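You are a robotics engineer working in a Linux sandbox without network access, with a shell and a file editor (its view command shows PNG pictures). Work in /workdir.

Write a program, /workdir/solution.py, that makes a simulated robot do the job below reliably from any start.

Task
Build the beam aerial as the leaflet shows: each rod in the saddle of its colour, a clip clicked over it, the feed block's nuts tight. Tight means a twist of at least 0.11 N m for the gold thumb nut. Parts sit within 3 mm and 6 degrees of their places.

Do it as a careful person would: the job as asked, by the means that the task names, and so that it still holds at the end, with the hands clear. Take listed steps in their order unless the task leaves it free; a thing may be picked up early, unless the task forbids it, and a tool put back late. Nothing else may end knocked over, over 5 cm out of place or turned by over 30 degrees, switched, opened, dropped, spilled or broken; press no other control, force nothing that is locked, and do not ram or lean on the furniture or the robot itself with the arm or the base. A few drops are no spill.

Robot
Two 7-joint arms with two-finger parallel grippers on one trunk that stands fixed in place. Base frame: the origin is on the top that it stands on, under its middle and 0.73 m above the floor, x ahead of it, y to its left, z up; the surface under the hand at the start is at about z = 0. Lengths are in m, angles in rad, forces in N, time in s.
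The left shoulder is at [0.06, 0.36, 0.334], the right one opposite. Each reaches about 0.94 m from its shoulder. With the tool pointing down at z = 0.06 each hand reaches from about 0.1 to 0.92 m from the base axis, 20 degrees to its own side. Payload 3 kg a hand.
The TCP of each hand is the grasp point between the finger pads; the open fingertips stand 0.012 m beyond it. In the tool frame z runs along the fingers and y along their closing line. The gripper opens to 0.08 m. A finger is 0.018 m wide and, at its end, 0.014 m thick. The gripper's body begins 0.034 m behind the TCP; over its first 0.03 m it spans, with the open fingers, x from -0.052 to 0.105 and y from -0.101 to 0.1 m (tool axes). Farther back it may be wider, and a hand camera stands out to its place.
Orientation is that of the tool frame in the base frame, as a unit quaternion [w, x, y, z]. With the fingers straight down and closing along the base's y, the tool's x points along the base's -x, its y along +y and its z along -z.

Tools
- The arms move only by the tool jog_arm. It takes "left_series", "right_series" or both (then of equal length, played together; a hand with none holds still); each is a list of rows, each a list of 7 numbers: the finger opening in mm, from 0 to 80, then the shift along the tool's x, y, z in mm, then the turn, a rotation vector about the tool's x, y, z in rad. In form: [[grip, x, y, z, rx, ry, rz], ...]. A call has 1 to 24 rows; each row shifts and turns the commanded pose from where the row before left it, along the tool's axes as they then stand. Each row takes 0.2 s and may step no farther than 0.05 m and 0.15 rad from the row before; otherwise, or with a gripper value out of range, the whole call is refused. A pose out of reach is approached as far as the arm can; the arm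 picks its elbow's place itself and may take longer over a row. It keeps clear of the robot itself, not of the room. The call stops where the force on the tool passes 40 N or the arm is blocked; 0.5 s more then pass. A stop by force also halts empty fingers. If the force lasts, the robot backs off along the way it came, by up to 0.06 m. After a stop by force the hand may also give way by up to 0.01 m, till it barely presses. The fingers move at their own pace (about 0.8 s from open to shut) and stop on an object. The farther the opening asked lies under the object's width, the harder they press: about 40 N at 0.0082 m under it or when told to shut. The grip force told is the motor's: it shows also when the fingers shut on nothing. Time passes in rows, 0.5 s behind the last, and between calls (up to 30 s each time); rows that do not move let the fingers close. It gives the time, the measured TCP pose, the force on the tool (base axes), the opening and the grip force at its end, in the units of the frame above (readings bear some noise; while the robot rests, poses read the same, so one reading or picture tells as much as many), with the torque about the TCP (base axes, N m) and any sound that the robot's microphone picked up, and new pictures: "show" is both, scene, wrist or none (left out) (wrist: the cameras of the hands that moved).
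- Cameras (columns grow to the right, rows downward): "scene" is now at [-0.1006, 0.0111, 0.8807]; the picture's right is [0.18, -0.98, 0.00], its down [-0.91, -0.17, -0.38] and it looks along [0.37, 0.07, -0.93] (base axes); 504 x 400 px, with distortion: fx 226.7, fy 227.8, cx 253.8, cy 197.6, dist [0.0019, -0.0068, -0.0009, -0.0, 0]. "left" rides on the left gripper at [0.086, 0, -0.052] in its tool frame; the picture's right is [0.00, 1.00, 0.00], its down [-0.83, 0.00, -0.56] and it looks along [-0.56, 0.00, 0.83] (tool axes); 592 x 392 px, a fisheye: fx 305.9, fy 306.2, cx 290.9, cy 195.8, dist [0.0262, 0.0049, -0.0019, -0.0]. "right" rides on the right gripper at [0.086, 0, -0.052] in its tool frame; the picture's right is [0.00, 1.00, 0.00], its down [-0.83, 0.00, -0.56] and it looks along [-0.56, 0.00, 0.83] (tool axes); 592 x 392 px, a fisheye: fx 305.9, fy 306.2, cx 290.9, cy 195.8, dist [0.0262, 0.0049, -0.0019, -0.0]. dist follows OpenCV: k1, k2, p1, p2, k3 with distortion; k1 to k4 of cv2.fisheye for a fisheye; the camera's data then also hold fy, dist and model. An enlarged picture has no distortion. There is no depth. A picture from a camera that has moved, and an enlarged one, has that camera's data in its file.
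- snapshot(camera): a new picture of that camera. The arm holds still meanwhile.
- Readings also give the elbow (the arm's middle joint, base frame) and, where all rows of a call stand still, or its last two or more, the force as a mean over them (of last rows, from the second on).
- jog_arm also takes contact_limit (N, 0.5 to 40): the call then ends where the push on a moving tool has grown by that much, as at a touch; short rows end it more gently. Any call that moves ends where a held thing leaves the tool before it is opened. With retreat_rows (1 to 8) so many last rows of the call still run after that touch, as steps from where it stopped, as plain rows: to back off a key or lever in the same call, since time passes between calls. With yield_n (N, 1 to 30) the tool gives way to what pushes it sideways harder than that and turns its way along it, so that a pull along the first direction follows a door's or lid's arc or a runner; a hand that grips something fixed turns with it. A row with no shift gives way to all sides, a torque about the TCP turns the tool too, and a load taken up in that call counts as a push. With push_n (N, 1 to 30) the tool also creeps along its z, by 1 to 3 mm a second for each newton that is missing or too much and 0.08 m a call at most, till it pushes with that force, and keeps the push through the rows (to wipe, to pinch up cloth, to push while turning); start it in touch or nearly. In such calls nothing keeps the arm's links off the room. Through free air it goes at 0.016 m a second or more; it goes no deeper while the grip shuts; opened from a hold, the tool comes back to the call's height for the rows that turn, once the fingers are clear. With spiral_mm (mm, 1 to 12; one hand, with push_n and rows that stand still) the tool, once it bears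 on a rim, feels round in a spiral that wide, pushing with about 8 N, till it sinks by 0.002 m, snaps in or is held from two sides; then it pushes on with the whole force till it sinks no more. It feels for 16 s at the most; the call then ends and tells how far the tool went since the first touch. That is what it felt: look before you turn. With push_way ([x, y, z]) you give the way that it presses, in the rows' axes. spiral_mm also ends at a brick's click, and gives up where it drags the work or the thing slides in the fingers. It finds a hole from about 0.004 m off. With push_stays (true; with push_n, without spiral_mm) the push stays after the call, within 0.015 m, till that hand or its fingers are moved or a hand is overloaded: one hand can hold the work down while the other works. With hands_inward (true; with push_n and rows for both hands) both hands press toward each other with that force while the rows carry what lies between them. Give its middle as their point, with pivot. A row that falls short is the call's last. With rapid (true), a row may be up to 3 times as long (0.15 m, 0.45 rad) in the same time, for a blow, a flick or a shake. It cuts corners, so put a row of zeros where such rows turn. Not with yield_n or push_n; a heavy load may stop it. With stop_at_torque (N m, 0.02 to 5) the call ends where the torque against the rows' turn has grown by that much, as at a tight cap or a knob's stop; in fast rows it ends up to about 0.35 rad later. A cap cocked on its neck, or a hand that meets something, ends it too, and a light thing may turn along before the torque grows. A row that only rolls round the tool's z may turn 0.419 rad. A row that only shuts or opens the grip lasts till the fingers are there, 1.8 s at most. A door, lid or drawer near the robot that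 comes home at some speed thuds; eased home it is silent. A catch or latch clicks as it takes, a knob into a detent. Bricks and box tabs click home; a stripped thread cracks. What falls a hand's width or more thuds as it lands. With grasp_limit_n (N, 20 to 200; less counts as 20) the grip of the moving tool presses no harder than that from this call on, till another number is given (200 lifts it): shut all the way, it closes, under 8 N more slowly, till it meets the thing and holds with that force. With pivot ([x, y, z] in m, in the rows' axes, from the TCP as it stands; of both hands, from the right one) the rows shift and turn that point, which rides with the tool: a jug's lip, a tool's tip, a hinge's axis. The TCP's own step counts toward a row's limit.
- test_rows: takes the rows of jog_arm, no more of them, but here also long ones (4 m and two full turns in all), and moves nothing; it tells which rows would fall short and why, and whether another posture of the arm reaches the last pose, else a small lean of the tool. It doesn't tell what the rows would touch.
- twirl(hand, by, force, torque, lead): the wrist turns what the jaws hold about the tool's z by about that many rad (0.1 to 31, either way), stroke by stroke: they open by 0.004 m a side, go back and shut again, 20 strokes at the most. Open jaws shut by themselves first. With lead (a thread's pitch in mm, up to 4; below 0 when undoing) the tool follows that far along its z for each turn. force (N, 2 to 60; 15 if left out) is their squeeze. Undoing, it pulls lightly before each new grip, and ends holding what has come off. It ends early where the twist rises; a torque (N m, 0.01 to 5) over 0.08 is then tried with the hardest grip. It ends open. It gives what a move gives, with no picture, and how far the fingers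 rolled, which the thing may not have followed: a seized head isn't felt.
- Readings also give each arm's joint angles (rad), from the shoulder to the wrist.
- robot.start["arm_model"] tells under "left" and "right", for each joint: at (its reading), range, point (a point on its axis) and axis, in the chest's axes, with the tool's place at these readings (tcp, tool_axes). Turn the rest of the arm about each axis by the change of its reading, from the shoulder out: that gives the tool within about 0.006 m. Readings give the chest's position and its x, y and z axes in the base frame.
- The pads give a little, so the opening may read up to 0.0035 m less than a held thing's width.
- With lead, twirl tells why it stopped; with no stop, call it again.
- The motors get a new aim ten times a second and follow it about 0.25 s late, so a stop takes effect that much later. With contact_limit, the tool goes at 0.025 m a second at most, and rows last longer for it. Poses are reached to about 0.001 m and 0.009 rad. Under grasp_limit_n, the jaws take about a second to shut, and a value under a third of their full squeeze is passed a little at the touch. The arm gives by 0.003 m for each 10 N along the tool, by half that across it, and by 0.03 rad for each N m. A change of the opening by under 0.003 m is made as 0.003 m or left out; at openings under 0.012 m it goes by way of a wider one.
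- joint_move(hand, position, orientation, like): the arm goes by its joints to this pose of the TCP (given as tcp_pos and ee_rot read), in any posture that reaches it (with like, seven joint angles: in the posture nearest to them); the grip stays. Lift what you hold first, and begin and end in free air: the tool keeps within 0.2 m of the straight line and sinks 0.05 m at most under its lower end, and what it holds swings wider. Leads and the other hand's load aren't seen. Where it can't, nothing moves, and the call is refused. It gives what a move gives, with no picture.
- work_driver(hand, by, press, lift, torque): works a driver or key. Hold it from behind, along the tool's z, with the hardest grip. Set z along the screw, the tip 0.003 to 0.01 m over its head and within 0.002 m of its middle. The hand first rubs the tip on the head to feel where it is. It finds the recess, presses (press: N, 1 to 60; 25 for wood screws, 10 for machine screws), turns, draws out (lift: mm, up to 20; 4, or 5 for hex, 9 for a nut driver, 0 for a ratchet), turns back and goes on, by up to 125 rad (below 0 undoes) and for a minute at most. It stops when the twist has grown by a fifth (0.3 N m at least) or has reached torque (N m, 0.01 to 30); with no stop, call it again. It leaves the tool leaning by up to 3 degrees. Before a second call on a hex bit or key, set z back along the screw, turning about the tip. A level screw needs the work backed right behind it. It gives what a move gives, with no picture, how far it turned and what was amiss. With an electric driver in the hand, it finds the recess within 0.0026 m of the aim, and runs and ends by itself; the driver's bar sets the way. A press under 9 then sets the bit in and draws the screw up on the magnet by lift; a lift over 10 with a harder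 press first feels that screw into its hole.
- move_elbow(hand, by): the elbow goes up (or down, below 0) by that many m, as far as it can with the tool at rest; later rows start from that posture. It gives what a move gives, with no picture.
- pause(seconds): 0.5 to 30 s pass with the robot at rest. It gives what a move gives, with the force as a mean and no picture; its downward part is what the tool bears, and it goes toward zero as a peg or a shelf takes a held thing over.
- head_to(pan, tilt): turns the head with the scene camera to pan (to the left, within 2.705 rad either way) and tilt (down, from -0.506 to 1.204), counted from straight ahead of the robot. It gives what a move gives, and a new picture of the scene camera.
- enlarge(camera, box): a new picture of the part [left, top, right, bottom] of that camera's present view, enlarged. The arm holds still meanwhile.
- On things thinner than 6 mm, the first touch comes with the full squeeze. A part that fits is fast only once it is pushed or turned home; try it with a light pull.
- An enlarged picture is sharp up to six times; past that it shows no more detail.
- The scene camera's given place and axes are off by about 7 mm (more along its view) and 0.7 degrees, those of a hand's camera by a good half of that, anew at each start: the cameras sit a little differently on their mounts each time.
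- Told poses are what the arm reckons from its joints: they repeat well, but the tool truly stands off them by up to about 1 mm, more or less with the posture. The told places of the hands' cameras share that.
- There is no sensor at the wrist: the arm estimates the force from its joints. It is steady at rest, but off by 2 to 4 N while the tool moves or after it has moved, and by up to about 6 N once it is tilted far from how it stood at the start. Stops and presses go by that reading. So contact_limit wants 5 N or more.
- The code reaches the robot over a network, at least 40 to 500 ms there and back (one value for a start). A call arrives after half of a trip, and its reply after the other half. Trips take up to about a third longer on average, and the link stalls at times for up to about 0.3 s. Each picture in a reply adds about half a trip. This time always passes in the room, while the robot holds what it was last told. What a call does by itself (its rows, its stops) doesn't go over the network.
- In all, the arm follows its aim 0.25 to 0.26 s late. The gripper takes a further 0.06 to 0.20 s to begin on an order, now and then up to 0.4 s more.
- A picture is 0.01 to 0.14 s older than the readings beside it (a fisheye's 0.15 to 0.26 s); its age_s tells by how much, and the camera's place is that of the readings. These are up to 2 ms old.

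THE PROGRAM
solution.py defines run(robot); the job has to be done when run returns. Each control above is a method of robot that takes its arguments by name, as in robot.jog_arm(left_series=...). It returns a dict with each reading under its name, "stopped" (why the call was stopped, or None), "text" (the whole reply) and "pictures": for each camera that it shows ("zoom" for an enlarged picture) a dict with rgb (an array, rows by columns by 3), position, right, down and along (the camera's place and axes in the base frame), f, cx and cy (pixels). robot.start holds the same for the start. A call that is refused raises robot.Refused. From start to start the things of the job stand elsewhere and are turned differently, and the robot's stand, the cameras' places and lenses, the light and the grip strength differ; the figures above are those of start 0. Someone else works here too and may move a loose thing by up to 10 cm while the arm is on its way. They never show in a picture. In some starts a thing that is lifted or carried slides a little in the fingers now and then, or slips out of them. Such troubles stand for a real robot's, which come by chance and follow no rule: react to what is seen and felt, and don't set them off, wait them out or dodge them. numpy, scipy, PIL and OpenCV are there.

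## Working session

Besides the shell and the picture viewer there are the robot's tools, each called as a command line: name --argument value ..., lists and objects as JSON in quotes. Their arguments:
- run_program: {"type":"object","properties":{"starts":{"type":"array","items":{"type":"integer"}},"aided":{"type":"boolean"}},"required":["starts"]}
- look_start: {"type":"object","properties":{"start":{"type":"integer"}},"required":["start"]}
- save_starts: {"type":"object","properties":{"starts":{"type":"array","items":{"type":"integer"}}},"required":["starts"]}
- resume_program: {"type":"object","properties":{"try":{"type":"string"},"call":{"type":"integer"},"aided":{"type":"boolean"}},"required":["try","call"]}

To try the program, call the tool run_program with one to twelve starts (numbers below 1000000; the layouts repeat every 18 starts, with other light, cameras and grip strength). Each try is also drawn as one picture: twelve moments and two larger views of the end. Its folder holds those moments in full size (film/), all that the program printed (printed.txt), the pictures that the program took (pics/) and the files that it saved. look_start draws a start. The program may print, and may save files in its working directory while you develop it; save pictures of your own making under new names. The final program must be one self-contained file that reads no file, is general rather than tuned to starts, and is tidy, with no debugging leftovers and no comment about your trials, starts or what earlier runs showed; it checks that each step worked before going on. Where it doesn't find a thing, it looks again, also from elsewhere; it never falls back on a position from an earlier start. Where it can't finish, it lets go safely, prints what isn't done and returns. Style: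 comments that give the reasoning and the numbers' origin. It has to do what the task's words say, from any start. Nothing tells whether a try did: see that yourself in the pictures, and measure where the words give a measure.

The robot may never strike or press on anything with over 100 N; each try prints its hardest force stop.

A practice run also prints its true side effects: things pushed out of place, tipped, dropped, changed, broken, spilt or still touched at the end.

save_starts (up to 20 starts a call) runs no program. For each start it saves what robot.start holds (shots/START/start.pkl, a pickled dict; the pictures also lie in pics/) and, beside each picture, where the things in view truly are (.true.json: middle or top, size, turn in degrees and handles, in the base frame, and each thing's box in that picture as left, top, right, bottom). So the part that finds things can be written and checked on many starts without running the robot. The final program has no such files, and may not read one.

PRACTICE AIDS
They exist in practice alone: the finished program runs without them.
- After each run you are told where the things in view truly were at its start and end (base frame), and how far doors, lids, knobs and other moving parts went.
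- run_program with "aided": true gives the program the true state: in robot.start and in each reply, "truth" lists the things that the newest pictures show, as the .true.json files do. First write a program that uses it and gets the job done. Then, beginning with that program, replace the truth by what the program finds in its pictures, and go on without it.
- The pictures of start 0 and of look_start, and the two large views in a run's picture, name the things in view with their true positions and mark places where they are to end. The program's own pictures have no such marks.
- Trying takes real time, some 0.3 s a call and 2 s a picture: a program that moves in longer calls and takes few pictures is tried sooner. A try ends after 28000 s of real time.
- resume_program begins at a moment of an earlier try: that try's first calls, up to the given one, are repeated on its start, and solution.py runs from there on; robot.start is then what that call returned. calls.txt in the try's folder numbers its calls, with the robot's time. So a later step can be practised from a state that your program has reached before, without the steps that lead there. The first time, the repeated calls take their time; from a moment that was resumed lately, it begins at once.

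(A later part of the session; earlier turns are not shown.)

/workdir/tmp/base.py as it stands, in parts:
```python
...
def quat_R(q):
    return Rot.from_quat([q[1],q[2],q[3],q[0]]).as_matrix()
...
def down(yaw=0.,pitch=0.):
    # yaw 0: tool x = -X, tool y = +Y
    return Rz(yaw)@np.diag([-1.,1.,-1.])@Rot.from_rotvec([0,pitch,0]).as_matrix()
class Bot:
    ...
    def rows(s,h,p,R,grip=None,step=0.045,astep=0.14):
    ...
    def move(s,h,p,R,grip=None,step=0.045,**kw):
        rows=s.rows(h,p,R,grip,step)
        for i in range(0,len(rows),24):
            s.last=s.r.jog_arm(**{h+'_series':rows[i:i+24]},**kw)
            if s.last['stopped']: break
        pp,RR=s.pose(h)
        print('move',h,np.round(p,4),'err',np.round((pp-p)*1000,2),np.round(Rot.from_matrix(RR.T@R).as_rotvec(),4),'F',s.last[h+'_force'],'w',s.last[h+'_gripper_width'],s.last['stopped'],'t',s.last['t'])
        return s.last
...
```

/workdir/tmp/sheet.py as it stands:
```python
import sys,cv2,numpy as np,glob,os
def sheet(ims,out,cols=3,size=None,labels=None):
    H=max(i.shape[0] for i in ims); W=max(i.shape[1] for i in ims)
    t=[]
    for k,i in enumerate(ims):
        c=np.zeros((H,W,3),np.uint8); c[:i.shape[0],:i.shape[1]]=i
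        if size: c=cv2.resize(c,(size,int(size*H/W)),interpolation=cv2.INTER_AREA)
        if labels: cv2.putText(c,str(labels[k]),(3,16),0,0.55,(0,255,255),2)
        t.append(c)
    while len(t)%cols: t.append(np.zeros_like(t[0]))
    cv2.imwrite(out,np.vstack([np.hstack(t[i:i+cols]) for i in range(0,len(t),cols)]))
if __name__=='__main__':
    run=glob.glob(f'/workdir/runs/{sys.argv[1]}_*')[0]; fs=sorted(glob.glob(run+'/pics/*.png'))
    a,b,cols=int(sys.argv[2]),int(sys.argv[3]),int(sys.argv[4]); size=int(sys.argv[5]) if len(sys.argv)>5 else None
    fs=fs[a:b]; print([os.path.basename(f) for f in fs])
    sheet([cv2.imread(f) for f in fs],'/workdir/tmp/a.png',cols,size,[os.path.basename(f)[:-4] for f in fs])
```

```bash
cd /workdir; python3 -c "
import pickle,sys,numpy as np
sys.path.insert(0,'tmp'); from base import *
np.set_printoptions(precision=4,suppress=True,linewidth=170)
for s in range(0,18,3):
    d=pickle.load(open(f'shots/{s}/start.pkl','rb'))
    for h in('left','right'):
        p=np.array(d[h+'_tcp_pos']);R=quat_R(d[h+'_ee_rot']);c=d['pictures'][h]
        print(s,h,R.T@(c['position']-p),R.T@c['along'],R.T@c['right'],c['f'],c['fy'],c['cx'],c['cy'],c['dist'],d['arm_model'][h]['point'][0])
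    print(d['chest position'],d['pictures']['scene']['f'],d['pictures']['scene']['dist'])
"
cat tmp/base.py > solution.py; cat >> solution.py <<'E'
def run(robot):
    b=Bot(robot); h='right'
    b.move(h,[0.50,-0.40,0.30],down())
    b.move(h,[0.50,-0.42,0.08],down())
    def raw(rows,**k):
        b.last=robot.jog_arm(right_series=rows,**k); r=b.last
        print('  raw',rows[0],len(rows),r['right_tcp_pos'],r['right_ee_rot'],r['right_force'],r['right_joint angles'],r['t'],r['stopped'])
    for i in range(2): raw([[80,0,0,0,0,0,0]])
    for i in range(5): raw([[80,0.3,0,0,0,0,0]])
    for i in range(5): raw([[80,0,0.3,0,0,0,0]])
    for i in range(3): raw([[80,-1,-1,0,0,0,0]])
    for i in range(3): raw([[80,0,0,0,0,0.003,0.003]])
    raw([[80,0,0,0,0,0,0]]*4)
    print(b.last['text'])
    r=robot.test_rows(right_series=[[80,400,0,0,0,0,0],[80,0,0,0,0,0,3.0],[80,0,0,0,0,0,3.0]]); print(r)
    r=robot.test_rows(right_series=[[80,-100,0,0,0,0,0]]); print(r['text'])
    r=robot.test_rows(right_series=[[80,-600,0,0,0,0,0]]); print(r['text'])
    def touch(xy,R,z0):
        b.move(h,[*xy,z0],R,grip=30)
        b.move(h,[*xy,-0.005],R,step=0.004,contact_limit=5)
        print('   TOUCH',b.last['right_tcp_pos'],b.last['right_force'],b.last['right_moment'],b.last['right_joint angles'])
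        b.move(h,[*xy,0.1],R)
    touch([0.52,-0.42],down(),0.03); print(b.last['text'])
    for a in (25,35,45,55):
        print('camera down',a); touch([0.56,-0.42],down(0,np.radians(-a)),0.07)
    for a in (40,50,60,70):
        print('box down',a); touch([0.40,-0.47],down(0,np.radians(a)),0.07)
    b.move(h,[0.5,-0.42,0.1],down())
    for a in (15,25,-25):
        print('roll',a); touch([0.5,-0.42],down()@Rot.from_rotvec([np.radians(a),0,0]).as_matrix(),0.05)
E
```

```text
0 left [ 0.0867 -0.0013 -0.0503] [-0.5625  0.0005  0.8268] [0.0012 1.     0.0002] 305.9 306.2 290.9 195.8 [ 0.0262  0.0049 -0.0019 -0.    ] [0.06, 0.36, 0.0]
0 right [ 0.0858 -0.0007 -0.052 ] [-0.5626 -0.0003  0.8268] [0.0013 1.     0.0012] 305.9 306.2 290.9 195.8 [ 0.0262  0.0049 -0.0019 -0.    ] [0.06, -0.36, 0.0]
[0.0001, -0.0, 0.3339] 226.7 [ 0.0019 -0.0068 -0.0009 -0.      0.    ]
3 left [ 0.0853 -0.0005 -0.0507] [-0.5618 -0.001   0.8272] [-0.0002  1.      0.001 ] 305.9 306.2 290.9 195.8 [ 0.0262  0.0049 -0.0019 -0.    ] [0.06, 0.36, 0.0]
3 right [ 0.0856  0.0002 -0.0519] [-0.5624 -0.0001  0.8268] [-0.0004  1.     -0.0001] 305.9 306.2 290.9 195.8 [ 0.0262  0.0049 -0.0019 -0.    ] [0.06, -0.36, 0.0]
[-0.0, -0.0, 0.3338] 215.6 [ 0.0019 -0.0068 -0.0009 -0.      0.    ]
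6 left [ 0.0877  0.0003 -0.0503] [-0.5621 -0.0017  0.8271] [-0.0005  1.      0.0017] 305.9 306.2 290.9 195.8 [ 0.0262  0.0049 -0.0019 -0.    ] [0.06, 0.36, 0.0]
6 right [ 0.0874 -0.0004 -0.0522] [-0.5626 -0.0003  0.8267] [0.0002 1.     0.0004] 305.9 306.2 290.9 195.8 [ 0.0262  0.0049 -0.0019 -0.    ] [0.06, -0.36, 0.0]
[0.0001, -0.0001, 0.3341] 270.9 [ 0.0019 -0.0068 -0.0009 -0.      0.    ]
9 left [ 0.0867  0.0014 -0.0507] [-0.5634  0.0015  0.8261] [-0.0002  1.     -0.002 ] 305.9 306.2 290.9 195.8 [ 0.0262  0.0049 -0.0019 -0.    ] [0.06, 0.36, 0.0]
9 right [ 0.0874  0.     -0.0518] [-0.564   0.0023  0.8257] [ 0.0008  1.     -0.0023] 305.9 306.2 290.9 195.8 [ 0.0262  0.0049 -0.0019 -0.    ] [0.06, -0.36, 0.0]
[-0.0001, -0.0001, 0.3339] 236.0 [ 0.0019 -0.0068 -0.0009 -0.      0.    ]
12 left [ 0.0858  0.0009 -0.0505] [-0.5617  0.0014  0.8273] [ 0.001   1.     -0.0011] 305.9 306.2 290.9 195.8 [ 0.0262  0.0049 -0.0019 -0.    ] [0.06, 0.36, 0.0]
12 right [ 0.0871  0.0007 -0.0519] [-0.5616  0.0014  0.8274] [ 0.0013  1.     -0.0008] 305.9 306.2 290.9 195.8 [ 0.0262  0.0049 -0.0019 -0.    ] [0.06, -0.36, 0.0]
[-0.0001, 0.0001, 0.3341] 217.4 [ 0.0019 -0.0068 -0.0009 -0.      0.    ]
15 left [ 0.0876  0.0016 -0.05  ] [-0.5624 -0.0001  0.8269] [0.0003 1.     0.0003] 305.9 306.2 290.9 195.8 [ 0.0262  0.0049 -0.0019 -0.    ] [0.06, 0.36, 0.0]
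15 right [ 0.0879  0.0003 -0.0519] [-0.5614 -0.0002  0.8275] [0.0005 1.     0.0007] 305.9 306.2 290.9 195.8 [ 0.0262  0.0049 -0.0019 -0.    ] [0.06, -0.36, 0.0]
[0.0002, -0.0001, 0.334] 215.8 [ 0.0019 -0.0068 -0.0009 -0.      0.    ]
```

run_program --starts '[0]' --aided true

```text
start 0: the program ran to its end; ended at 97 s after 62 calls; force stops 0; side effects: none; picture: runs/005_start0/film.png
truly, at the start (base frame, m): red aerial rod middle [0.312, 0.351, 0.007], turned 81.0 degrees; orange aerial rod middle [0.364, -0.305, 0.007], turned -81.0 degrees; yellow aerial rod middle [0.112, -0.225, 0.007], turned 120.0 degrees; green aerial rod middle [0.412, 0.516, 0.007], turned -46.0 degrees; blue aerial rod middle [0.201, -0.074, 0.007], turned 104.0 degrees; purple aerial rod middle [0.336, 0.187, 0.007], turned -174.0 degrees; black feed block middle [0.436, 0.117, 0.007], turned -23.0 degrees; white saddle clip middle [0.452, 0.314, 0.008], turned -174.0 degrees; white saddle clip middle [0.355, -0.019, 0.008], turned -165.0 degrees; white saddle clip middle [0.227, 0.127, 0.008], turned -116.0 degrees; white saddle clip middle [0.504, -0.056, 0.008], turned -102.0 degrees; white saddle clip middle [0.267, -0.224, 0.008], turned -121.0 degrees; white saddle clip middle [0.266, -0.014, 0.008], turned -164.0 degrees; gold thumb nut middle [0.347, -0.065, 0.007], turned 148.0 degrees; gold thumb nut middle [0.246, 0.064, 0.007], turned 4.0 degrees; aerial leaflet middle [0.648, 0.03, 0.133], turned -92.0 degrees
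truly, at the end (base frame, m): red aerial rod middle [0.312, 0.351, 0.007], turned 81.0 degrees; orange aerial rod middle [0.364, -0.305, 0.007], turned -81.0 degrees; yellow aerial rod middle [0.112, -0.225, 0.007], turned 120.0 degrees; green aerial rod middle [0.412, 0.516, 0.007], turned -46.0 degrees; blue aerial rod middle [0.201, -0.074, 0.007], turned 104.0 degrees; purple aerial rod middle [0.336, 0.187, 0.007], turned -174.0 degrees; black feed block middle [0.436, 0.117, 0.007], turned -23.0 degrees; white saddle clip middle [0.452, 0.314, 0.008], turned -174.0 degrees; white saddle clip middle [0.355, -0.019, 0.008], turned -165.0 degrees; white saddle clip middle [0.227, 0.127, 0.008], turned -116.0 degrees; white saddle clip middle [0.504, -0.056, 0.008], turned -102.0 degrees; white saddle clip middle [0.267, -0.224, 0.008], turned -121.0 degrees; white saddle clip middle [0.266, -0.014, 0.008], turned -164.0 degrees; gold thumb nut middle [0.347, -0.065, 0.007], turned 148.0 degrees; gold thumb nut middle [0.246, 0.064, 0.007], turned 4.0 degrees; tape measure middle [0.69, -0.46, 0.033], turned -120.0 degrees
009  0.0007] F [-1.2, -1.4, -0.9] w 0.0304 stopped in row 11 (right hand): the force on the tool changed by as much as was asked; the commanded pose now lies on the row's line, as far along as the tool got t 76.0
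   TOUCH [0.3998, -0.4691, 0.0337] [-1.2, -1.4, -0.9] [0.07, 0.16, 0.01] [-0.126, 0.778, -0.073, 1.939, -0.148, 1.637, -0.12]
move right [ 0.4  -0.47  0.1 ] err [-0.2 -0.6  0.8] [-0.0051  0.0019  0.0038] F [0.0, 0.7, 0.9] w 0.0304 None t 77.1
move right [ 0.5  -0.42  0.1 ] err [ 0.1  0.5 -1.3] [-0.006 -0.004 -0.002] F [-0.4, -0.3, -0.8] w 0.0304 None t 79.6
roll 15
move right [ 0.5  -0.42  0.05] err [-0.4 -0.5  0.2] [0.0012 0.     0.    ] F [0.0, -0.9, 0.7] w 0.0304 None t 80.8
move right [ 0.5   -0.42  -0.005] err [-0.1  1.2 24.6] [0.0052 0.0003 0.002 ] F [1.8, -1.1, 2.0] w 0.0304 stopped in row 10 (right hand): the force on the tool changed by as much as was asked; the commanded pose now lies on the row's line, as far along as the tool got t 83.4
   TOUCH [0.4999, -0.4188, 0.0196] [1.8, -1.1, 2.0] [0.11, 0.39, 0.0] [0.201, 0.443, -0.318, 2.512, -0.586, 0.22, 0.485]
move right [ 0.5  -0.42  0.1 ] err [0.7 0.2 0.5] [-0.005   0.0022  0.0017] F [-0.3, 0.4, 0.4] w 0.0304 None t 85.4
roll 25
move right [ 0.5  -0.42  0.05] err [-1.3 -0.6 -0.6] [ 0.0031 -0.0004 -0.002 ] F [0.0, 0.2, -0.7] w 0.0304 None t 87.2
move right [ 0.5   -0.42  -0.005] err [-0.3 -0.5 28.7] [ 0.0051 -0.0004 -0.002 ] F [-1.0, 1.9, 1.3] w 0.0304 stopped in row 8 (right hand): the force on the tool changed by as much as was asked; the commanded pose now lies on the row's line, as far along as the tool got t 89.7
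   TOUCH [0.4997, -0.4205, 0.0237] [-1.0, 1.9, 1.3] [-0.22, -0.14, 0.12] [0.323, 0.452, -0.396, 2.471, -0.859, 0.349, 0.792]
move right [ 0.5  -0.42  0.1 ] err [1.1 1.5 0.1] [-0.0071 -0.0039  0.0009] F [0.6, 0.0, 1.2] w 0.0304 None t 91.6
roll -25
move right [ 0.5  -0.42  0.05] err [ 0.4 -0.1 -0.2] [ 0.0051 -0.002  -0.0004] F [-0.9, -0.1, 0.2] w 0.0304 None t 93.8
move right [ 0.5   -0.42  -0.005] err [ 0.8 -0.7 29. ] [ 0.0032 -0.0039 -0.0009] F [-1.4, 0.6, 1.7] w 0.0304 stopped in row 9 (right hand): the force on the tool changed by as much as was asked; the commanded pose now lies on the row's line, as far along as the tool got t 96.2
   TOUCH [0.5008, -0.4207, 0.024] [-1.4, 0.6, 1.7] [-0.25, 0.14, -0.01] [-0.538, 0.457, 0.309, 2.424, 0.656, 0.485, -0.866]
move right [ 0.5  -0.42  0.1 ] err [-0.9  0.3 -0.3] [-0.0031  0.0054  0.0032] F [-1.1, -0.5, 0.1] w 0.0304 None t 97.3
```

```bash
cd /workdir; grep -v '^move' runs/005_start0/printed.txt | cut -c1-900 | head -90
```

```text
  raw [80, 0, 0, 0, 0, 0, 0] 1 [0.4995, -0.421, 0.0799] [0.0, 0.0, 1.0, 0.001] [1.4, 1.4, 0.0] [0.176, 0.241, -0.279, 2.576, 0.201, 0.34, -0.284] 6.9 None
  raw [80, 0, 0, 0, 0, 0, 0] 1 [0.4995, -0.421, 0.0799] [0.0, 0.0, 1.0, 0.001] [1.2, 1.4, 0.1] [0.176, 0.241, -0.279, 2.576, 0.201, 0.34, -0.284] 7.8 None
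  raw [80, 0.3, 0, 0, 0, 0, 0] 1 [0.4995, -0.421, 0.0799] [0.0, 0.0, 1.0, 0.001] [1.5, 1.4, 0.1] [0.176, 0.241, -0.279, 2.576, 0.201, 0.34, -0.284] 8.8 None
  raw [80, 0.3, 0, 0, 0, 0, 0] 1 [0.4995, -0.421, 0.0799] [0.0, 0.0, 1.0, 0.001] [1.3, 1.5, 0.2] [0.176, 0.241, -0.278, 2.576, 0.201, 0.34, -0.284] 9.7 None
  raw [80, 0.3, 0, 0, 0, 0, 0] 1 [0.4995, -0.421, 0.0799] [0.0, 0.0, 1.0, 0.001] [1.4, 1.6, 0.2] [0.176, 0.241, -0.279, 2.576, 0.201, 0.34, -0.284] 10.7 None
  raw [80, 0.3, 0, 0, 0, 0, 0] 1 [0.4981, -0.4204, 0.0799] [0.0, 0.0, 1.0, 0.001] [0.3, 1.6, 1.6] [0.178, 0.239, -0.279, 2.58, 0.201, 0.337, -0.283] 11.6 None
  raw [80, 0.3, 0, 0, 0, 0, 0] 1 [0.4981, -0.4204, 0.0798] [0.0, 0.0, 1.0, 0.001] [0.3, 1.8, 1.6] [0.178, 0.239, -0.279, 2.58, 0.201, 0.339, -0.283] 12.5 None
  raw [80, 0, 0.3, 0, 0, 0, 0] 1 [0.4981, -0.4204, 0.0798] [0.0, 0.0, 1.0, 0.001] [0.5, 1.7, 1.7] [0.178, 0.239, -0.279, 2.58, 0.201, 0.339, -0.283] 13.5 None
  raw [80, 0, 0.3, 0, 0, 0, 0] 1 [0.4981, -0.4204, 0.0798] [0.0, 0.0, 1.0, 0.001] [0.5, 1.5, 1.7] [0.178, 0.239, -0.279, 2.58, 0.201, 0.339, -0.283] 14.5 None
  raw [80, 0, 0.3, 0, 0, 0, 0] 1 [0.4981, -0.4204, 0.0798] [0.0, 0.0, 1.0, 0.001] [0.5, 1.7, 1.5] [0.178, 0.239, -0.279, 2.58, 0.201, 0.339, -0.283] 15.4 None
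  raw [80, 0, 0.3, 0, 0, 0, 0] 1 [0.498, -0.4193, 0.0799] [0.0, 0.0, 1.0, 0.0] [0.3, 2.3, 1.6] [0.18, 0.237, -0.278, 2.581, 0.199, 0.337, -0.279] 16.4 None
  raw [80, 0, 0.3, 0, 0, 0, 0] 1 [0.498, -0.4194, 0.0799] [0.0, 0.0, 1.0, 0.001] [0.3, 2.3, 1.7] [0.18, 0.237, -0.278, 2.581, 0.201, 0.337, -0.281] 17.3 None
  raw [80, -1, -1, 0, 0, 0, 0] 1 [0.4992, -0.4201, 0.0798] [0.0, 0.0, 1.0, 0.001] [0.3, 1.4, 0.6] [0.178, 0.241, -0.278, 2.576, 0.201, 0.339, -0.283] 18.3 None
  raw [80, -1, -1, 0, 0, 0, 0] 1 [0.5002, -0.4208, 0.0797] [0.0, 0.0, 1.0, 0.001] [0.4, 1.3, 1.1] [0.176, 0.244, -0.278, 2.573, 0.202, 0.34, -0.284] 19.2 None
  raw [80, -1, -1, 0, 0, 0, 0] 1 [0.5005, -0.4222, 0.0797] [0.0, 0.0, 1.0, 0.001] [1.8, 1.2, 0.9] [0.175, 0.244, -0.278, 2.571, 0.202, 0.34, -0.288] 20.1 None
  raw [80, 0, 0, 0, 0, 0.003, 0.003] 1 [0.5005, -0.4221, 0.0797] [0.0, 0.0, 1.0, 0.001] [1.6, 1.1, 1.1] [0.175, 0.244, -0.278, 2.571, 0.202, 0.34, -0.286] 21.1 None
  raw [80, 0, 0, 0, 0, 0.003, 0.003] 1 [0.5004, -0.422, 0.0796] [-0.004, 0.004, 1.0, 0.0] [2.0, 2.2, 0.9] [0.18, 0.246, -0.284, 2.566, 0.194, 0.354, -0.271] 22.0 None
  raw [80, 0, 0, 0, 0, 0.003, 0.003] 1 [0.5005, -0.4221, 0.0797] [-0.004, 0.004, 1.0, 0.0] [2.0, 2.2, 1.0] [0.18, 0.246, -0.284, 2.566, 0.194, 0.353, -0.271] 23.0 None
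  raw [80, 0, 0, 0, 0, 0, 0] 4 [0.5005, -0.4221, 0.0797] [-0.004, 0.004, 1.0, 0.0] [1.9, 2.2, 0.9] [0.18, 0.246, -0.284, 2.566, 0.194, 0.353, -0.271] 24.5 None
t: 24.5
left_tcp_pos: [0.4392, 0.5081, 0.3513]
left_ee_rot: [0.0, 0.0, 1.0, 0.0]
left_force: [0.6, 0.5, -0.3]
left_mean force: [0.65, 0.46, -0.34]
left_moment: [-0.09, 0.08, 0.02]
left_gripper_width: 0.0801
left_gripper_force: 0.1
left_joint angles: [-0.379, -0.445, 0.005, 2.475, 0.003, 1.112, -0.374]
left_elbow: [0.003, 0.3369, 0.655]
right_tcp_pos: [0.5005, -0.4221, 0.0797]
right_ee_rot: [-0.004, 0.004, 1.0, 0.0]
right_force: [1.9, 2.2, 0.9]
right_mean force: [1.9, 2.23, 0.86]
right_moment: [-0.21, 0.31, 0.03]
right_gripper_width: 0.0801
right_gripper_force: 0.0
right_joint angles: [0.18, 0.246, -0.284, 2.566, 0.194, 0.353, -0.271]
right_elbow: [0.2148, -0.3551, 0.621]
right joints allow a turn about the tool's z of: [2.967, -4.363]
chest position: [0.0001, -0.0, 0.3339]
chest axes: [[1.0, 0.0, 0.0], [0.0, 1.0, 0.0], [0.0, 0.0, 1.0]]
head pan, tilt: [0.185, 1.182]
{'stopped': None, 'text': 'right hand would fall short: row 1, 2, 3 (row 1: joint 4 at its end (1 is at the shoulder); short by 0.201 m and 0.0 rad; no clear posture reaches the last pose from here)', 'right hand would fall short': 'row 1, 2, 3 (row 1: joint 4 at its end (1 is at the shoulder); short by 0.201 m and 0.0 rad; no clear posture reaches the last pose from here)', 'truth': [{'name': 'red aerial rod', 'centre': [0.312, 0.351, 0.007], 'size': [0.014, 0.174, 0.014], 'yaw': 81.0, 'tilt': 0, 'foot_top_z': [0.0, 0.014]}, {'name': 'orange aerial rod', 'centre': [0.364, -0.305, 0.007], 'size': [0.014, 0.153, 0.014], 'yaw': -81.0, 'tilt': 0, 'foot_top_z': [0.0, 0.014]}, {'name': 'yellow aerial rod', 'centre': [0.112, -0.225, 0.007], 'size': [0.014, 0.15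, 0.014], 'yaw': 120.0, 'tilt': 0, 'foot_top_z': [0.0, 0.014]}, {'name': 'green aerial rod', 'centre': [0.412, 0.516, 0.007], 'size': [
every row is in reach
right hand would fall short: row 1 (row 1: the arm is stretched; short by 0.24 m and 0.0 rad; no clear posture reaches the last pose from here)
   TOUCH [0.5203, -0.4209, 0.0123] [-0.7, 0.3, 2.0] [-0.05, 0.2, -0.11] [0.113, 0.483, -0.178, 2.452, 0.365, 0.227, -0.4]
t: 29.8
left_tcp_pos: [0.4393, 0.5079, 0.3513]
left_ee_rot: [0.0, 0.0, 1.0, 0.0]
left_force: [0.4, 0.3, -0.7]
left_moment: [0.05, 0.0, -0.05]
left_gripper_width: 0.0801
left_gripper_force: 0.0
left_joint angles: [-0.379, -0.445, 0.005, 2.475, 0.003, 1.112, -0.374]
left_elbow: [0.003, 0.3369, 0.655]
right_tcp_pos: [0.5202, -0.4188, 0.0999]
right_ee_rot: [0.001, 0.0, 1.0, -0.002]
right_force: [1.2, 0.7, -0.2]
right_moment: [-0.01, 0.32, 0.05]
right_gripper_width: 0.0304
right_gripper_force: 0.1
right_joint angles: [0.25, 0.225, -0.347, 2.517, 0.182, 0.417, -0.257]
right_elbow: [0.2081, -0.3511, 0.6248]
right joints allow a turn about the tool's z of: [2.967, -4.189]
chest position: [0.0001, -0.0, 0.3339]
chest axes: [[1.0, -0.0001, 0.0], [0.0001, 1.0, 0.0], [0.0, 0.0, 1.0]]
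head pan, tilt: [0.185, 1.182]
camera down 25
   TOUCH [0.56, -0.4206, 0.0152] [1.6, -0.1, 2.8] [-0.14, 0.52, -0.17] [-0.571, 0.672, 0.518, 2.484, 0.527, -0.44, -0.75]
camera down 35
   TOUCH [0.5606, -0.4204, 0.071] [-0.2, -0.2, 1.5] [-0.15, 0.16, 0.0] [-0.375, 0.504, 0.209, 2.621, -0.052, -0.567, -0.168]
camera down 45
   TOUCH [0.568, -0.424, 0.06] [1.9, 0.3, 2.0] [-0.15, 0.38, -0.2] [-0.55, 0.578, 0.374, 2.585, 0.005, -0.576, -0.307]
camera down 55
   TOUCH [0.5679, -0.4241, 0.0613] [1.4, 0.4, 1.6] [-0.13, 0.31, -0.18] [-0.55, 0.572, 0.375, 2.587, 0.005, -0.574, -0.307]
box down 40
   TOUCH [0.3997, -0.4711, 0.0154] [-0.9, 1.8, 0.3] [-0.08, 0.15, 0.05] [-0.173, 0.503, -0.07, 2.335, -0.152, 0.991, -0.119]
box down 50
   TOUCH [0.4008, -0.4697, 0.0149] [-2.1, 0.1, -0.3] [-0.08, 0.02, 0.0] [-0.155, 0.599, -0.068, 2.199, -0.147, 1.203, -0.112]
box down 60
   TOUCH [0.3999, -0.4695, 0.0225] [-1.6, 0.5, -1.8] [0.14, 0.16, 0.16] [-0.141, 0.686, -0.07, 2.07, -0.145, 1.417, -0.113]
box down 70
   TOUCH [0.3998, -0.4691, 0.0337] [-1.2, -1.4, -0.9] [0.07, 0.16, 0.01] [-0.126, 0.778, -0.073, 1.939, -0.148, 1.637, -0.12]
roll 15
   TOUCH [0.4999, -0.4188, 0.0196] [1.8, -1.1, 2.0] [0.11, 0.39, 0.0] [0.201, 0.443, -0.318, 2.512, -0.586, 0.22, 0.485]
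roll 25
   TOUCH [0.4997, -0.4205, 0.0237] [-1.0, 1.9, 1.3] [-0.22, -0.14, 0.12] [0.323, 0.452, -0.396, 2.471, -0.859, 0.349, 0.792]
roll -25
   TOUCH [0.5008, -0.4207, 0.024] [-1.4, 0.6, 1.7] [-0.25, 0.14, -0.01] [-0.538, 0.457, 0.309, 2.424, 0.656, 0.485, -0.866]
```

```bash
mkdir -p /workdir/src; cd /workdir/src; cat > a_head.py <<'E'
import itertools

import cv2
import numpy as np
from scipy.spatial import ConvexHull
from scipy.spatial.transform import Rotation

MM = 1e-3
DEG = np.pi / 180
HANDS = ("left", "right")
UP = np.array([0.0, 0.0, 1.0])


# ----------------------------------------------------------------------------------------
# Poses are 4 x 4 matrices in the base frame.
# ----------------------------------------------------------------------------------------

def pose(at=(0, 0, 0), turn=(0, 0, 0)):
    """A pose from a place and a rotation vector or matrix."""
    T = np.eye(4)
    T[:3, :3] = turn if np.shape(turn) == (3, 3) else cv2.Rodrigues(np.array(turn, float))[0]
    T[:3, 3] = at
    return T


def shift(x=0.0, y=0.0, z=0.0):
    return pose((x, y, z))


def turn(x=0.0, y=0.0, z=0.0):
    return pose(turn=(x, y, z))


def inverse(T):
    return pose(-T[:3, :3].T @ T[:3, 3], T[:3, :3].T)


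def carry(T, points):
    return np.asarray(points) @ T[:3, :3].T + T[:3, 3]


def rotvec(T):
    return Rotation.from_matrix(T[..., :3, :3]).as_rotvec()


def norm(v):
    return np.linalg.norm(v, axis=-1)


def unit(v):
    return v / np.maximum(norm(v), 1e-12)[..., None]


def apart(A, B):
    """The distance and the angle between two poses."""
    return norm(A[:3, 3] - B[:3, 3]), norm(rotvec(inverse(A) @ B))


def ramp(x, zero, one):
    return np.clip((x - zero) / (one - zero), 0, 1)

E
cat > b_shapes.py <<'E'

# ----------------------------------------------------------------------------------------
# Shapes: unions of convex solids. Sizes are in mm, measured in enlarged pictures.
# ----------------------------------------------------------------------------------------

class Solid:
    """The convex hull of some corners (mm), grown by the radius of its rounded edges."""

    def __init__(self, corners, stuff, radius=0.0):
        self.corners = np.array(corners, float) * MM
        self.stuff, self.radius = stuff, radius * MM
        hull = ConvexHull(self.corners)
        self.planes = np.unique(hull.equations.round(7), axis=0)
        self.planes[:, 3] -= self.radius
        edges = []
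        for face, neighbours in enumerate(hull.neighbors):
            for corner, other in enumerate(neighbours):
                n1, n2 = hull.equations[face, :3], hull.equations[other, :3]
                if other > face and n1 @ n2 < 0.9999:
                    a, b = self.corners[np.delete(hull.simplices[face], corner)]
                    count = max(1, round(norm(b - a) / (1.5 * MM)))
                    for t in (np.arange(count) + 0.5) / count:
                        edges.append([a + t * (b - a), unit(b - a), n1, n2])
        # Points along the edges, each with the edge's direction and its two faces' normals.
        self.points, self.along, self.n1, self.n2 = np.array(edges).transpose(1, 0, 2)
        self.middle = self.corners.mean(0)
        self.reach = norm(self.corners - self.middle).max() + self.radius

    def hides(self, eye, points):
        """Which points this solid hides from the eye; its own surface (0.15 mm) doesn't count."""
        at_eye = self.planes[:, :3] @ eye + self.planes[:, 3] + 0.15 * MM
        at_point = points @ self.planes[:, :3].T + self.planes[:, 3] + 0.15 * MM
        with np.errstate(divide="ignore", invalid="ignore"):
            t = at_eye / (at_eye - at_point)
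        enter = np.where((at_eye > 0) & (at_point <= 0), t, 0).max(1)
        leave = np.where((at_eye <= 0) & (at_point > 0), t, 1).min(1)
        return (enter < leave) & ~((at_eye > 0) & (at_point > 0)).any(1)

    def gap(self, points):
        """The points' distance from the solid: exact beside a face, a little less at a corner."""
        return (points @ self.planes[:, :3].T + self.planes[:, 3]).max(-1)


def box(x, y, z, stuff, radius=0.0):
    """Each span is (from, to), or a width about zero."""
    spans = [sorted(s) if np.ndim(s) else (-s / 2, s / 2) for s in (x, y, z)]
    return Solid(list(itertools.product(*[(a + radius, b - radius) for a, b in spans])),
                 stuff, radius)


def lathe(rings, stuff, axis=2, at=(0, 0, 0), sides=20):
    """A round solid through rings of (place along the axis, diameter)."""
    angles = np.arange(sides) * 2 * np.pi / sides
    corners = [np.roll([d / 2 * np.cos(a), d / 2 * np.sin(a), h], axis - 2) + at
               for h, d in rings for a in angles]
    return Solid(corners, stuff)


def cylinder(span, diameter, stuff, **more):
    return lathe([(span[0], diameter), (span[1], diameter)], stuff, **more)


COLOURS = ("red", "orange", "yellow", "green", "blue", "purple")
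ROD_LENGTH = dict(zip(COLOURS, (174, 153, 150, 147, 144, 140)))

# Each part has its origin in its middle and, once it is built in, x along the boom and z up.


def rod_shape(colour):
    end = ROD_LENGTH[colour] / 2
    solids = [box(14, 22, 14, colour, 1.0)]
    for s in (-1, 1):
        solids += [cylinder((s * 11, s * (end - 14)), 6, "pale", axis=1, sides=12),
                   cylinder((s * (end - 14), s * end), 7, colour, axis=1, sides=12)]
    return solids


def block_shape():
    outline = [(sx * (29 + 4 * np.cos(a)), sy * (9 + 4 * np.sin(a)), z) for sx in (-1, 1)
               for sy in (-1, 1) for a in np.linspace(0, np.pi / 2, 5) for z in (-6, 6)]
    return [Solid(outline, "black", 1.0)] + [
        solid for s in (-1, 1) for solid in (
            cylinder((s * 14, s * 82), 6, "orange", axis=1, sides=12),
            cylinder((-7.05, 7.05), 5.6, "hole", at=(s * 22, 0, 0), sides=12))]


def nut_shape():
    return [cylinder((-6.5, 6.5), 17.5, "gold"), cylinder((-6.55, 6.55), 5.4, "hole", sides=12)]


def clip_shape():
    leg = [(10.5, 7), (13.5, 7), (13.5, -10), (11.7, -10), (10.5, -8.5)]
    return [box(27, 16, (6.5, 10), "pale", 0.9)] + [
        Solid([(s * x, y, z) for x, z in leg for y in (-8, 8)], "pale") for s in (-1, 1)]


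SHAPES = {colour: rod_shape(colour) for colour in COLOURS}
SHAPES.update(block=block_shape(), nut=nut_shape(), clip=clip_shape())

# The boom's origin is on the table under the yellow saddle, x runs towards purple.
SADDLE_X = dict(zip(COLOURS, (-222, -65, 0, 65, 130, 195)))
SEAT_X = -147
STUD_X = (SEAT_X - 22, SEAT_X + 22)
DECK = 54  # height of the saddles' floors and of the feed block's seat
STUD_TOP = 77


def saddle_shape(colour):
    x = SADDLE_X[colour]
    solids = [box((x - 15.5, x + 15.5), 28, (26, DECK), colour, 1.5)]
    for s in (-1, 1):
        solids += [box((x + s * 8.2, x + s * 10.05), 28, (DECK, 58), colour),
                   box((x - 7.4, x + 7.4), (s * 12.2, s * 14), (DECK, 58), colour)]
        solids += [box((x + s * 10.05, x + s * 14.8), (t * 9.8, t * 13.1), (DECK, 58), colour)
                   for t in (-1, 1)]
    return solids


def boom_shape():
    solids = [box((-246, 219), 20, (30, 50), "pale", 0.8),
              box((SEAT_X - 34, SEAT_X + 34), 28, (26, DECK), "black", 1.5)]
    solids += [lathe([(DECK, 5), (STUD_TOP - 3, 5), (STUD_TOP, 1.4)], "gold", at=(x, 0, 0),
                     sides=12) for x in STUD_X]
    return solids + [solid for colour in COLOURS for solid in saddle_shape(colour)]


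SHAPES["boom"] = boom_shape()

E
cat > c_view.py <<'E'

# ----------------------------------------------------------------------------------------
# Pictures, and fitting a shape's edges to them.
# ----------------------------------------------------------------------------------------

class View:
    """A picture with its camera; fix is the pose of the true camera in the told one."""

    def __init__(self, picture, fix=None):
        self.picture = picture
        axes = np.column_stack([picture[k] for k in ("right", "down", "along")])
        self.told = pose(picture["position"], Rotation.from_matrix(axes).as_matrix())
        self.camera = self.told if fix is None else self.told @ fix
        self.f = np.array([picture["f"], picture.get("fy", picture["f"])])
        self.centre = np.array([picture["cx"], picture["cy"]])
        self.rgb = np.asarray(picture["rgb"])
        self.size = np.array(self.rgb.shape[1::-1])
        self.smooth = None

    @property
    def eye(self):
        return self.camera[:3, 3]

    def project(self, points):
        local = (points - self.eye) @ self.camera[:3, :3]
        model, k = self.picture.get("model"), self.picture.get("dist")
        if model == "fisheye":
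            r = np.maximum(norm(local[..., :2]), 1e-9)
            a = np.minimum(np.arctan2(r, local[..., 2]), 1.5)
            flat = local[..., :2] * (a * np.polyval([*k[::-1], 1], a * a) / r)[..., None]
        else:
            flat = local[..., :2] / np.maximum(local[..., 2:], 1e-4)
            if model:  # The tangential terms move a point by under a pixel and are left out.
                r2 = np.minimum((flat ** 2).sum(-1, keepdims=True), 3)
                flat = flat * np.polyval([k[4], k[1], k[0], 1], r2)
        return flat * self.f + self.centre

    def shows(self, pixels, margin=2):
        return ((pixels >= margin) & (pixels <= self.size - 1 - margin)).all(-1)

    def scale(self, point):
        """Pixels to the metre at that point."""
        across = unit(np.cross(point - self.eye, self.camera[:3, 1]))
        return norm(self.project(point + MM * across) - self.project(point)) / MM

    def profile(self, pixels):
        """Colours at the pixels, as lightness and two colour differences of like weight."""
        if self.smooth is None:
            mix = np.array([[0.3, 0.5, 0.2], [1.0, -1.0, 0.0], [-0.4, -0.4, 0.8]], np.float32)
            self.smooth = cv2.GaussianBlur(np.log(self.rgb.astype(np.float32) + 25) @ mix.T,
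                                           (0, 0), 0.8)
        return cv2.remap(self.smooth, pixels.astype(np.float32), None, cv2.INTER_LINEAR,
                         borderMode=cv2.BORDER_REPLICATE)


def hidden(eye, points, things):
    """Which points the things, pairs of (solids, pose), hide from the eye."""
    out = np.zeros(len(points), bool)
    for solids, T in things:
        back = inverse(T)
        own_eye, own = carry(back, eye), carry(back, points)
        rays = unit(own - own_eye)
        for solid in solids:
            near = ~out & (norm(np.cross(rays, solid.middle - own_eye)) < solid.reach)
            if near.any():
                out[near] = solid.hides(own_eye, own[near])
    return out


def edges_seen(view, solids, T, blockers=()):
    """Points (in the shape's frame) on the edges that the view shows, the edges' normals in
    the picture, and whether each is on an outline rather than a crease."""
    eye = carry(inverse(T), view.eye)
    found = []
    for solid in solids:
        sight = unit(eye - solid.points)
        front1, front2 = (sight * solid.n1).sum(1) > 0, (sight * solid.n2).sum(1) > 0
        outline = front1 != front2
        crease = front1 & front2 & ((solid.n1 * solid.n2).sum(1) < 0.8)
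        out = unit(solid.n1 + solid.n2)
        side = unit(np.cross(solid.along, sight))
        side *= np.sign((side * out).sum(1, keepdims=True))
        points = solid.points + solid.radius * np.where(outline[:, None], side, out)
        keep = (outline | crease) & (np.abs((solid.along * sight).sum(1)) < 0.95)
        found.append(np.column_stack([points, solid.along, side, outline])[keep])
    found = np.vstack(found)
    found = found[view.shows(view.project(carry(T, found[:, :3])), 4)]
    found = found[~hidden(view.eye, carry(T, found[:, :3]), [(solids, T), *blockers])]
    points, along, side, outline = found[:, :3], found[:, 3:6], found[:, 6:9], found[:, 9] > 0
    pixels = view.project(carry(T, points))
    tangent = unit(view.project(carry(T, points + 0.2 * MM * along)) - pixels)
    normals = tangent[:, ::-1] * [1, -1]
    outward = view.project(carry(T, points + 0.2 * MM * side)) - pixels
    normals *= np.where((normals * outward).sum(1) < 0, -1, 1)[:, None]
    return points, normals, outline

E
cd ..; cat > tmp/dev.py <<'E'
import sys,glob,pickle,json,os,time
import numpy as np, cv2
np.set_printoptions(precision=4,suppress=True,linewidth=170)
sys.path.insert(0,'/workdir/tmp')
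from sheet import sheet
def source(upto='zz'):
    return ''.join(open(f).read() for f in sorted(glob.glob('/workdir/src/*.py')) if os.path.basename(f)<=upto+'zzz')
def load(g,upto='zz'):
    open('/workdir/tmp/_all.py','w').write(source(upto))
    exec(compile(source(upto),'/workdir/tmp/_all.py','exec'),g)
def log(run):
    return pickle.load(open(glob.glob(f'/workdir/runs/{run}_*')[0]+'/log.pkl','rb'))
def overlay(g,view,things,k=1,blockers=()):
    im=cv2.resize(view.rgb[...,::-1],None,fx=k,fy=k,interpolation=cv2.INTER_CUBIC).copy()
    for solids,T in things:
        P,n,o=g['edges_seen'](view,solids,T,blockers)
        uv=(view.project(g['carry'](T,P))+0.5)*k-0.5
        for (u,v),oo in zip(uv,o): cv2.circle(im,(int(u*16),int(v*16)),20,(255,0,255) if oo else (255,128,0),-1,cv2.LINE_AA,4)
    return im
E
cat > tmp/t1.py <<'E'
from dev import *; load(globals())
L=log('004'); V=[View(r['pictures']['zoom']) for n,r in L]
B=pose((0.3808,0.0094,0),(0,0,-np.pi/2))
t=time.time()
ims=[overlay(globals(),V[i],[(SHAPES['boom'],B)]) for i in (0,2,3,4,5,7,9,10,11)]
print(time.time()-t)
sheet(ims,'tmp/a.png',3)
E
python3 tmp/t1.py
```

```text
0.08969855308532715
```

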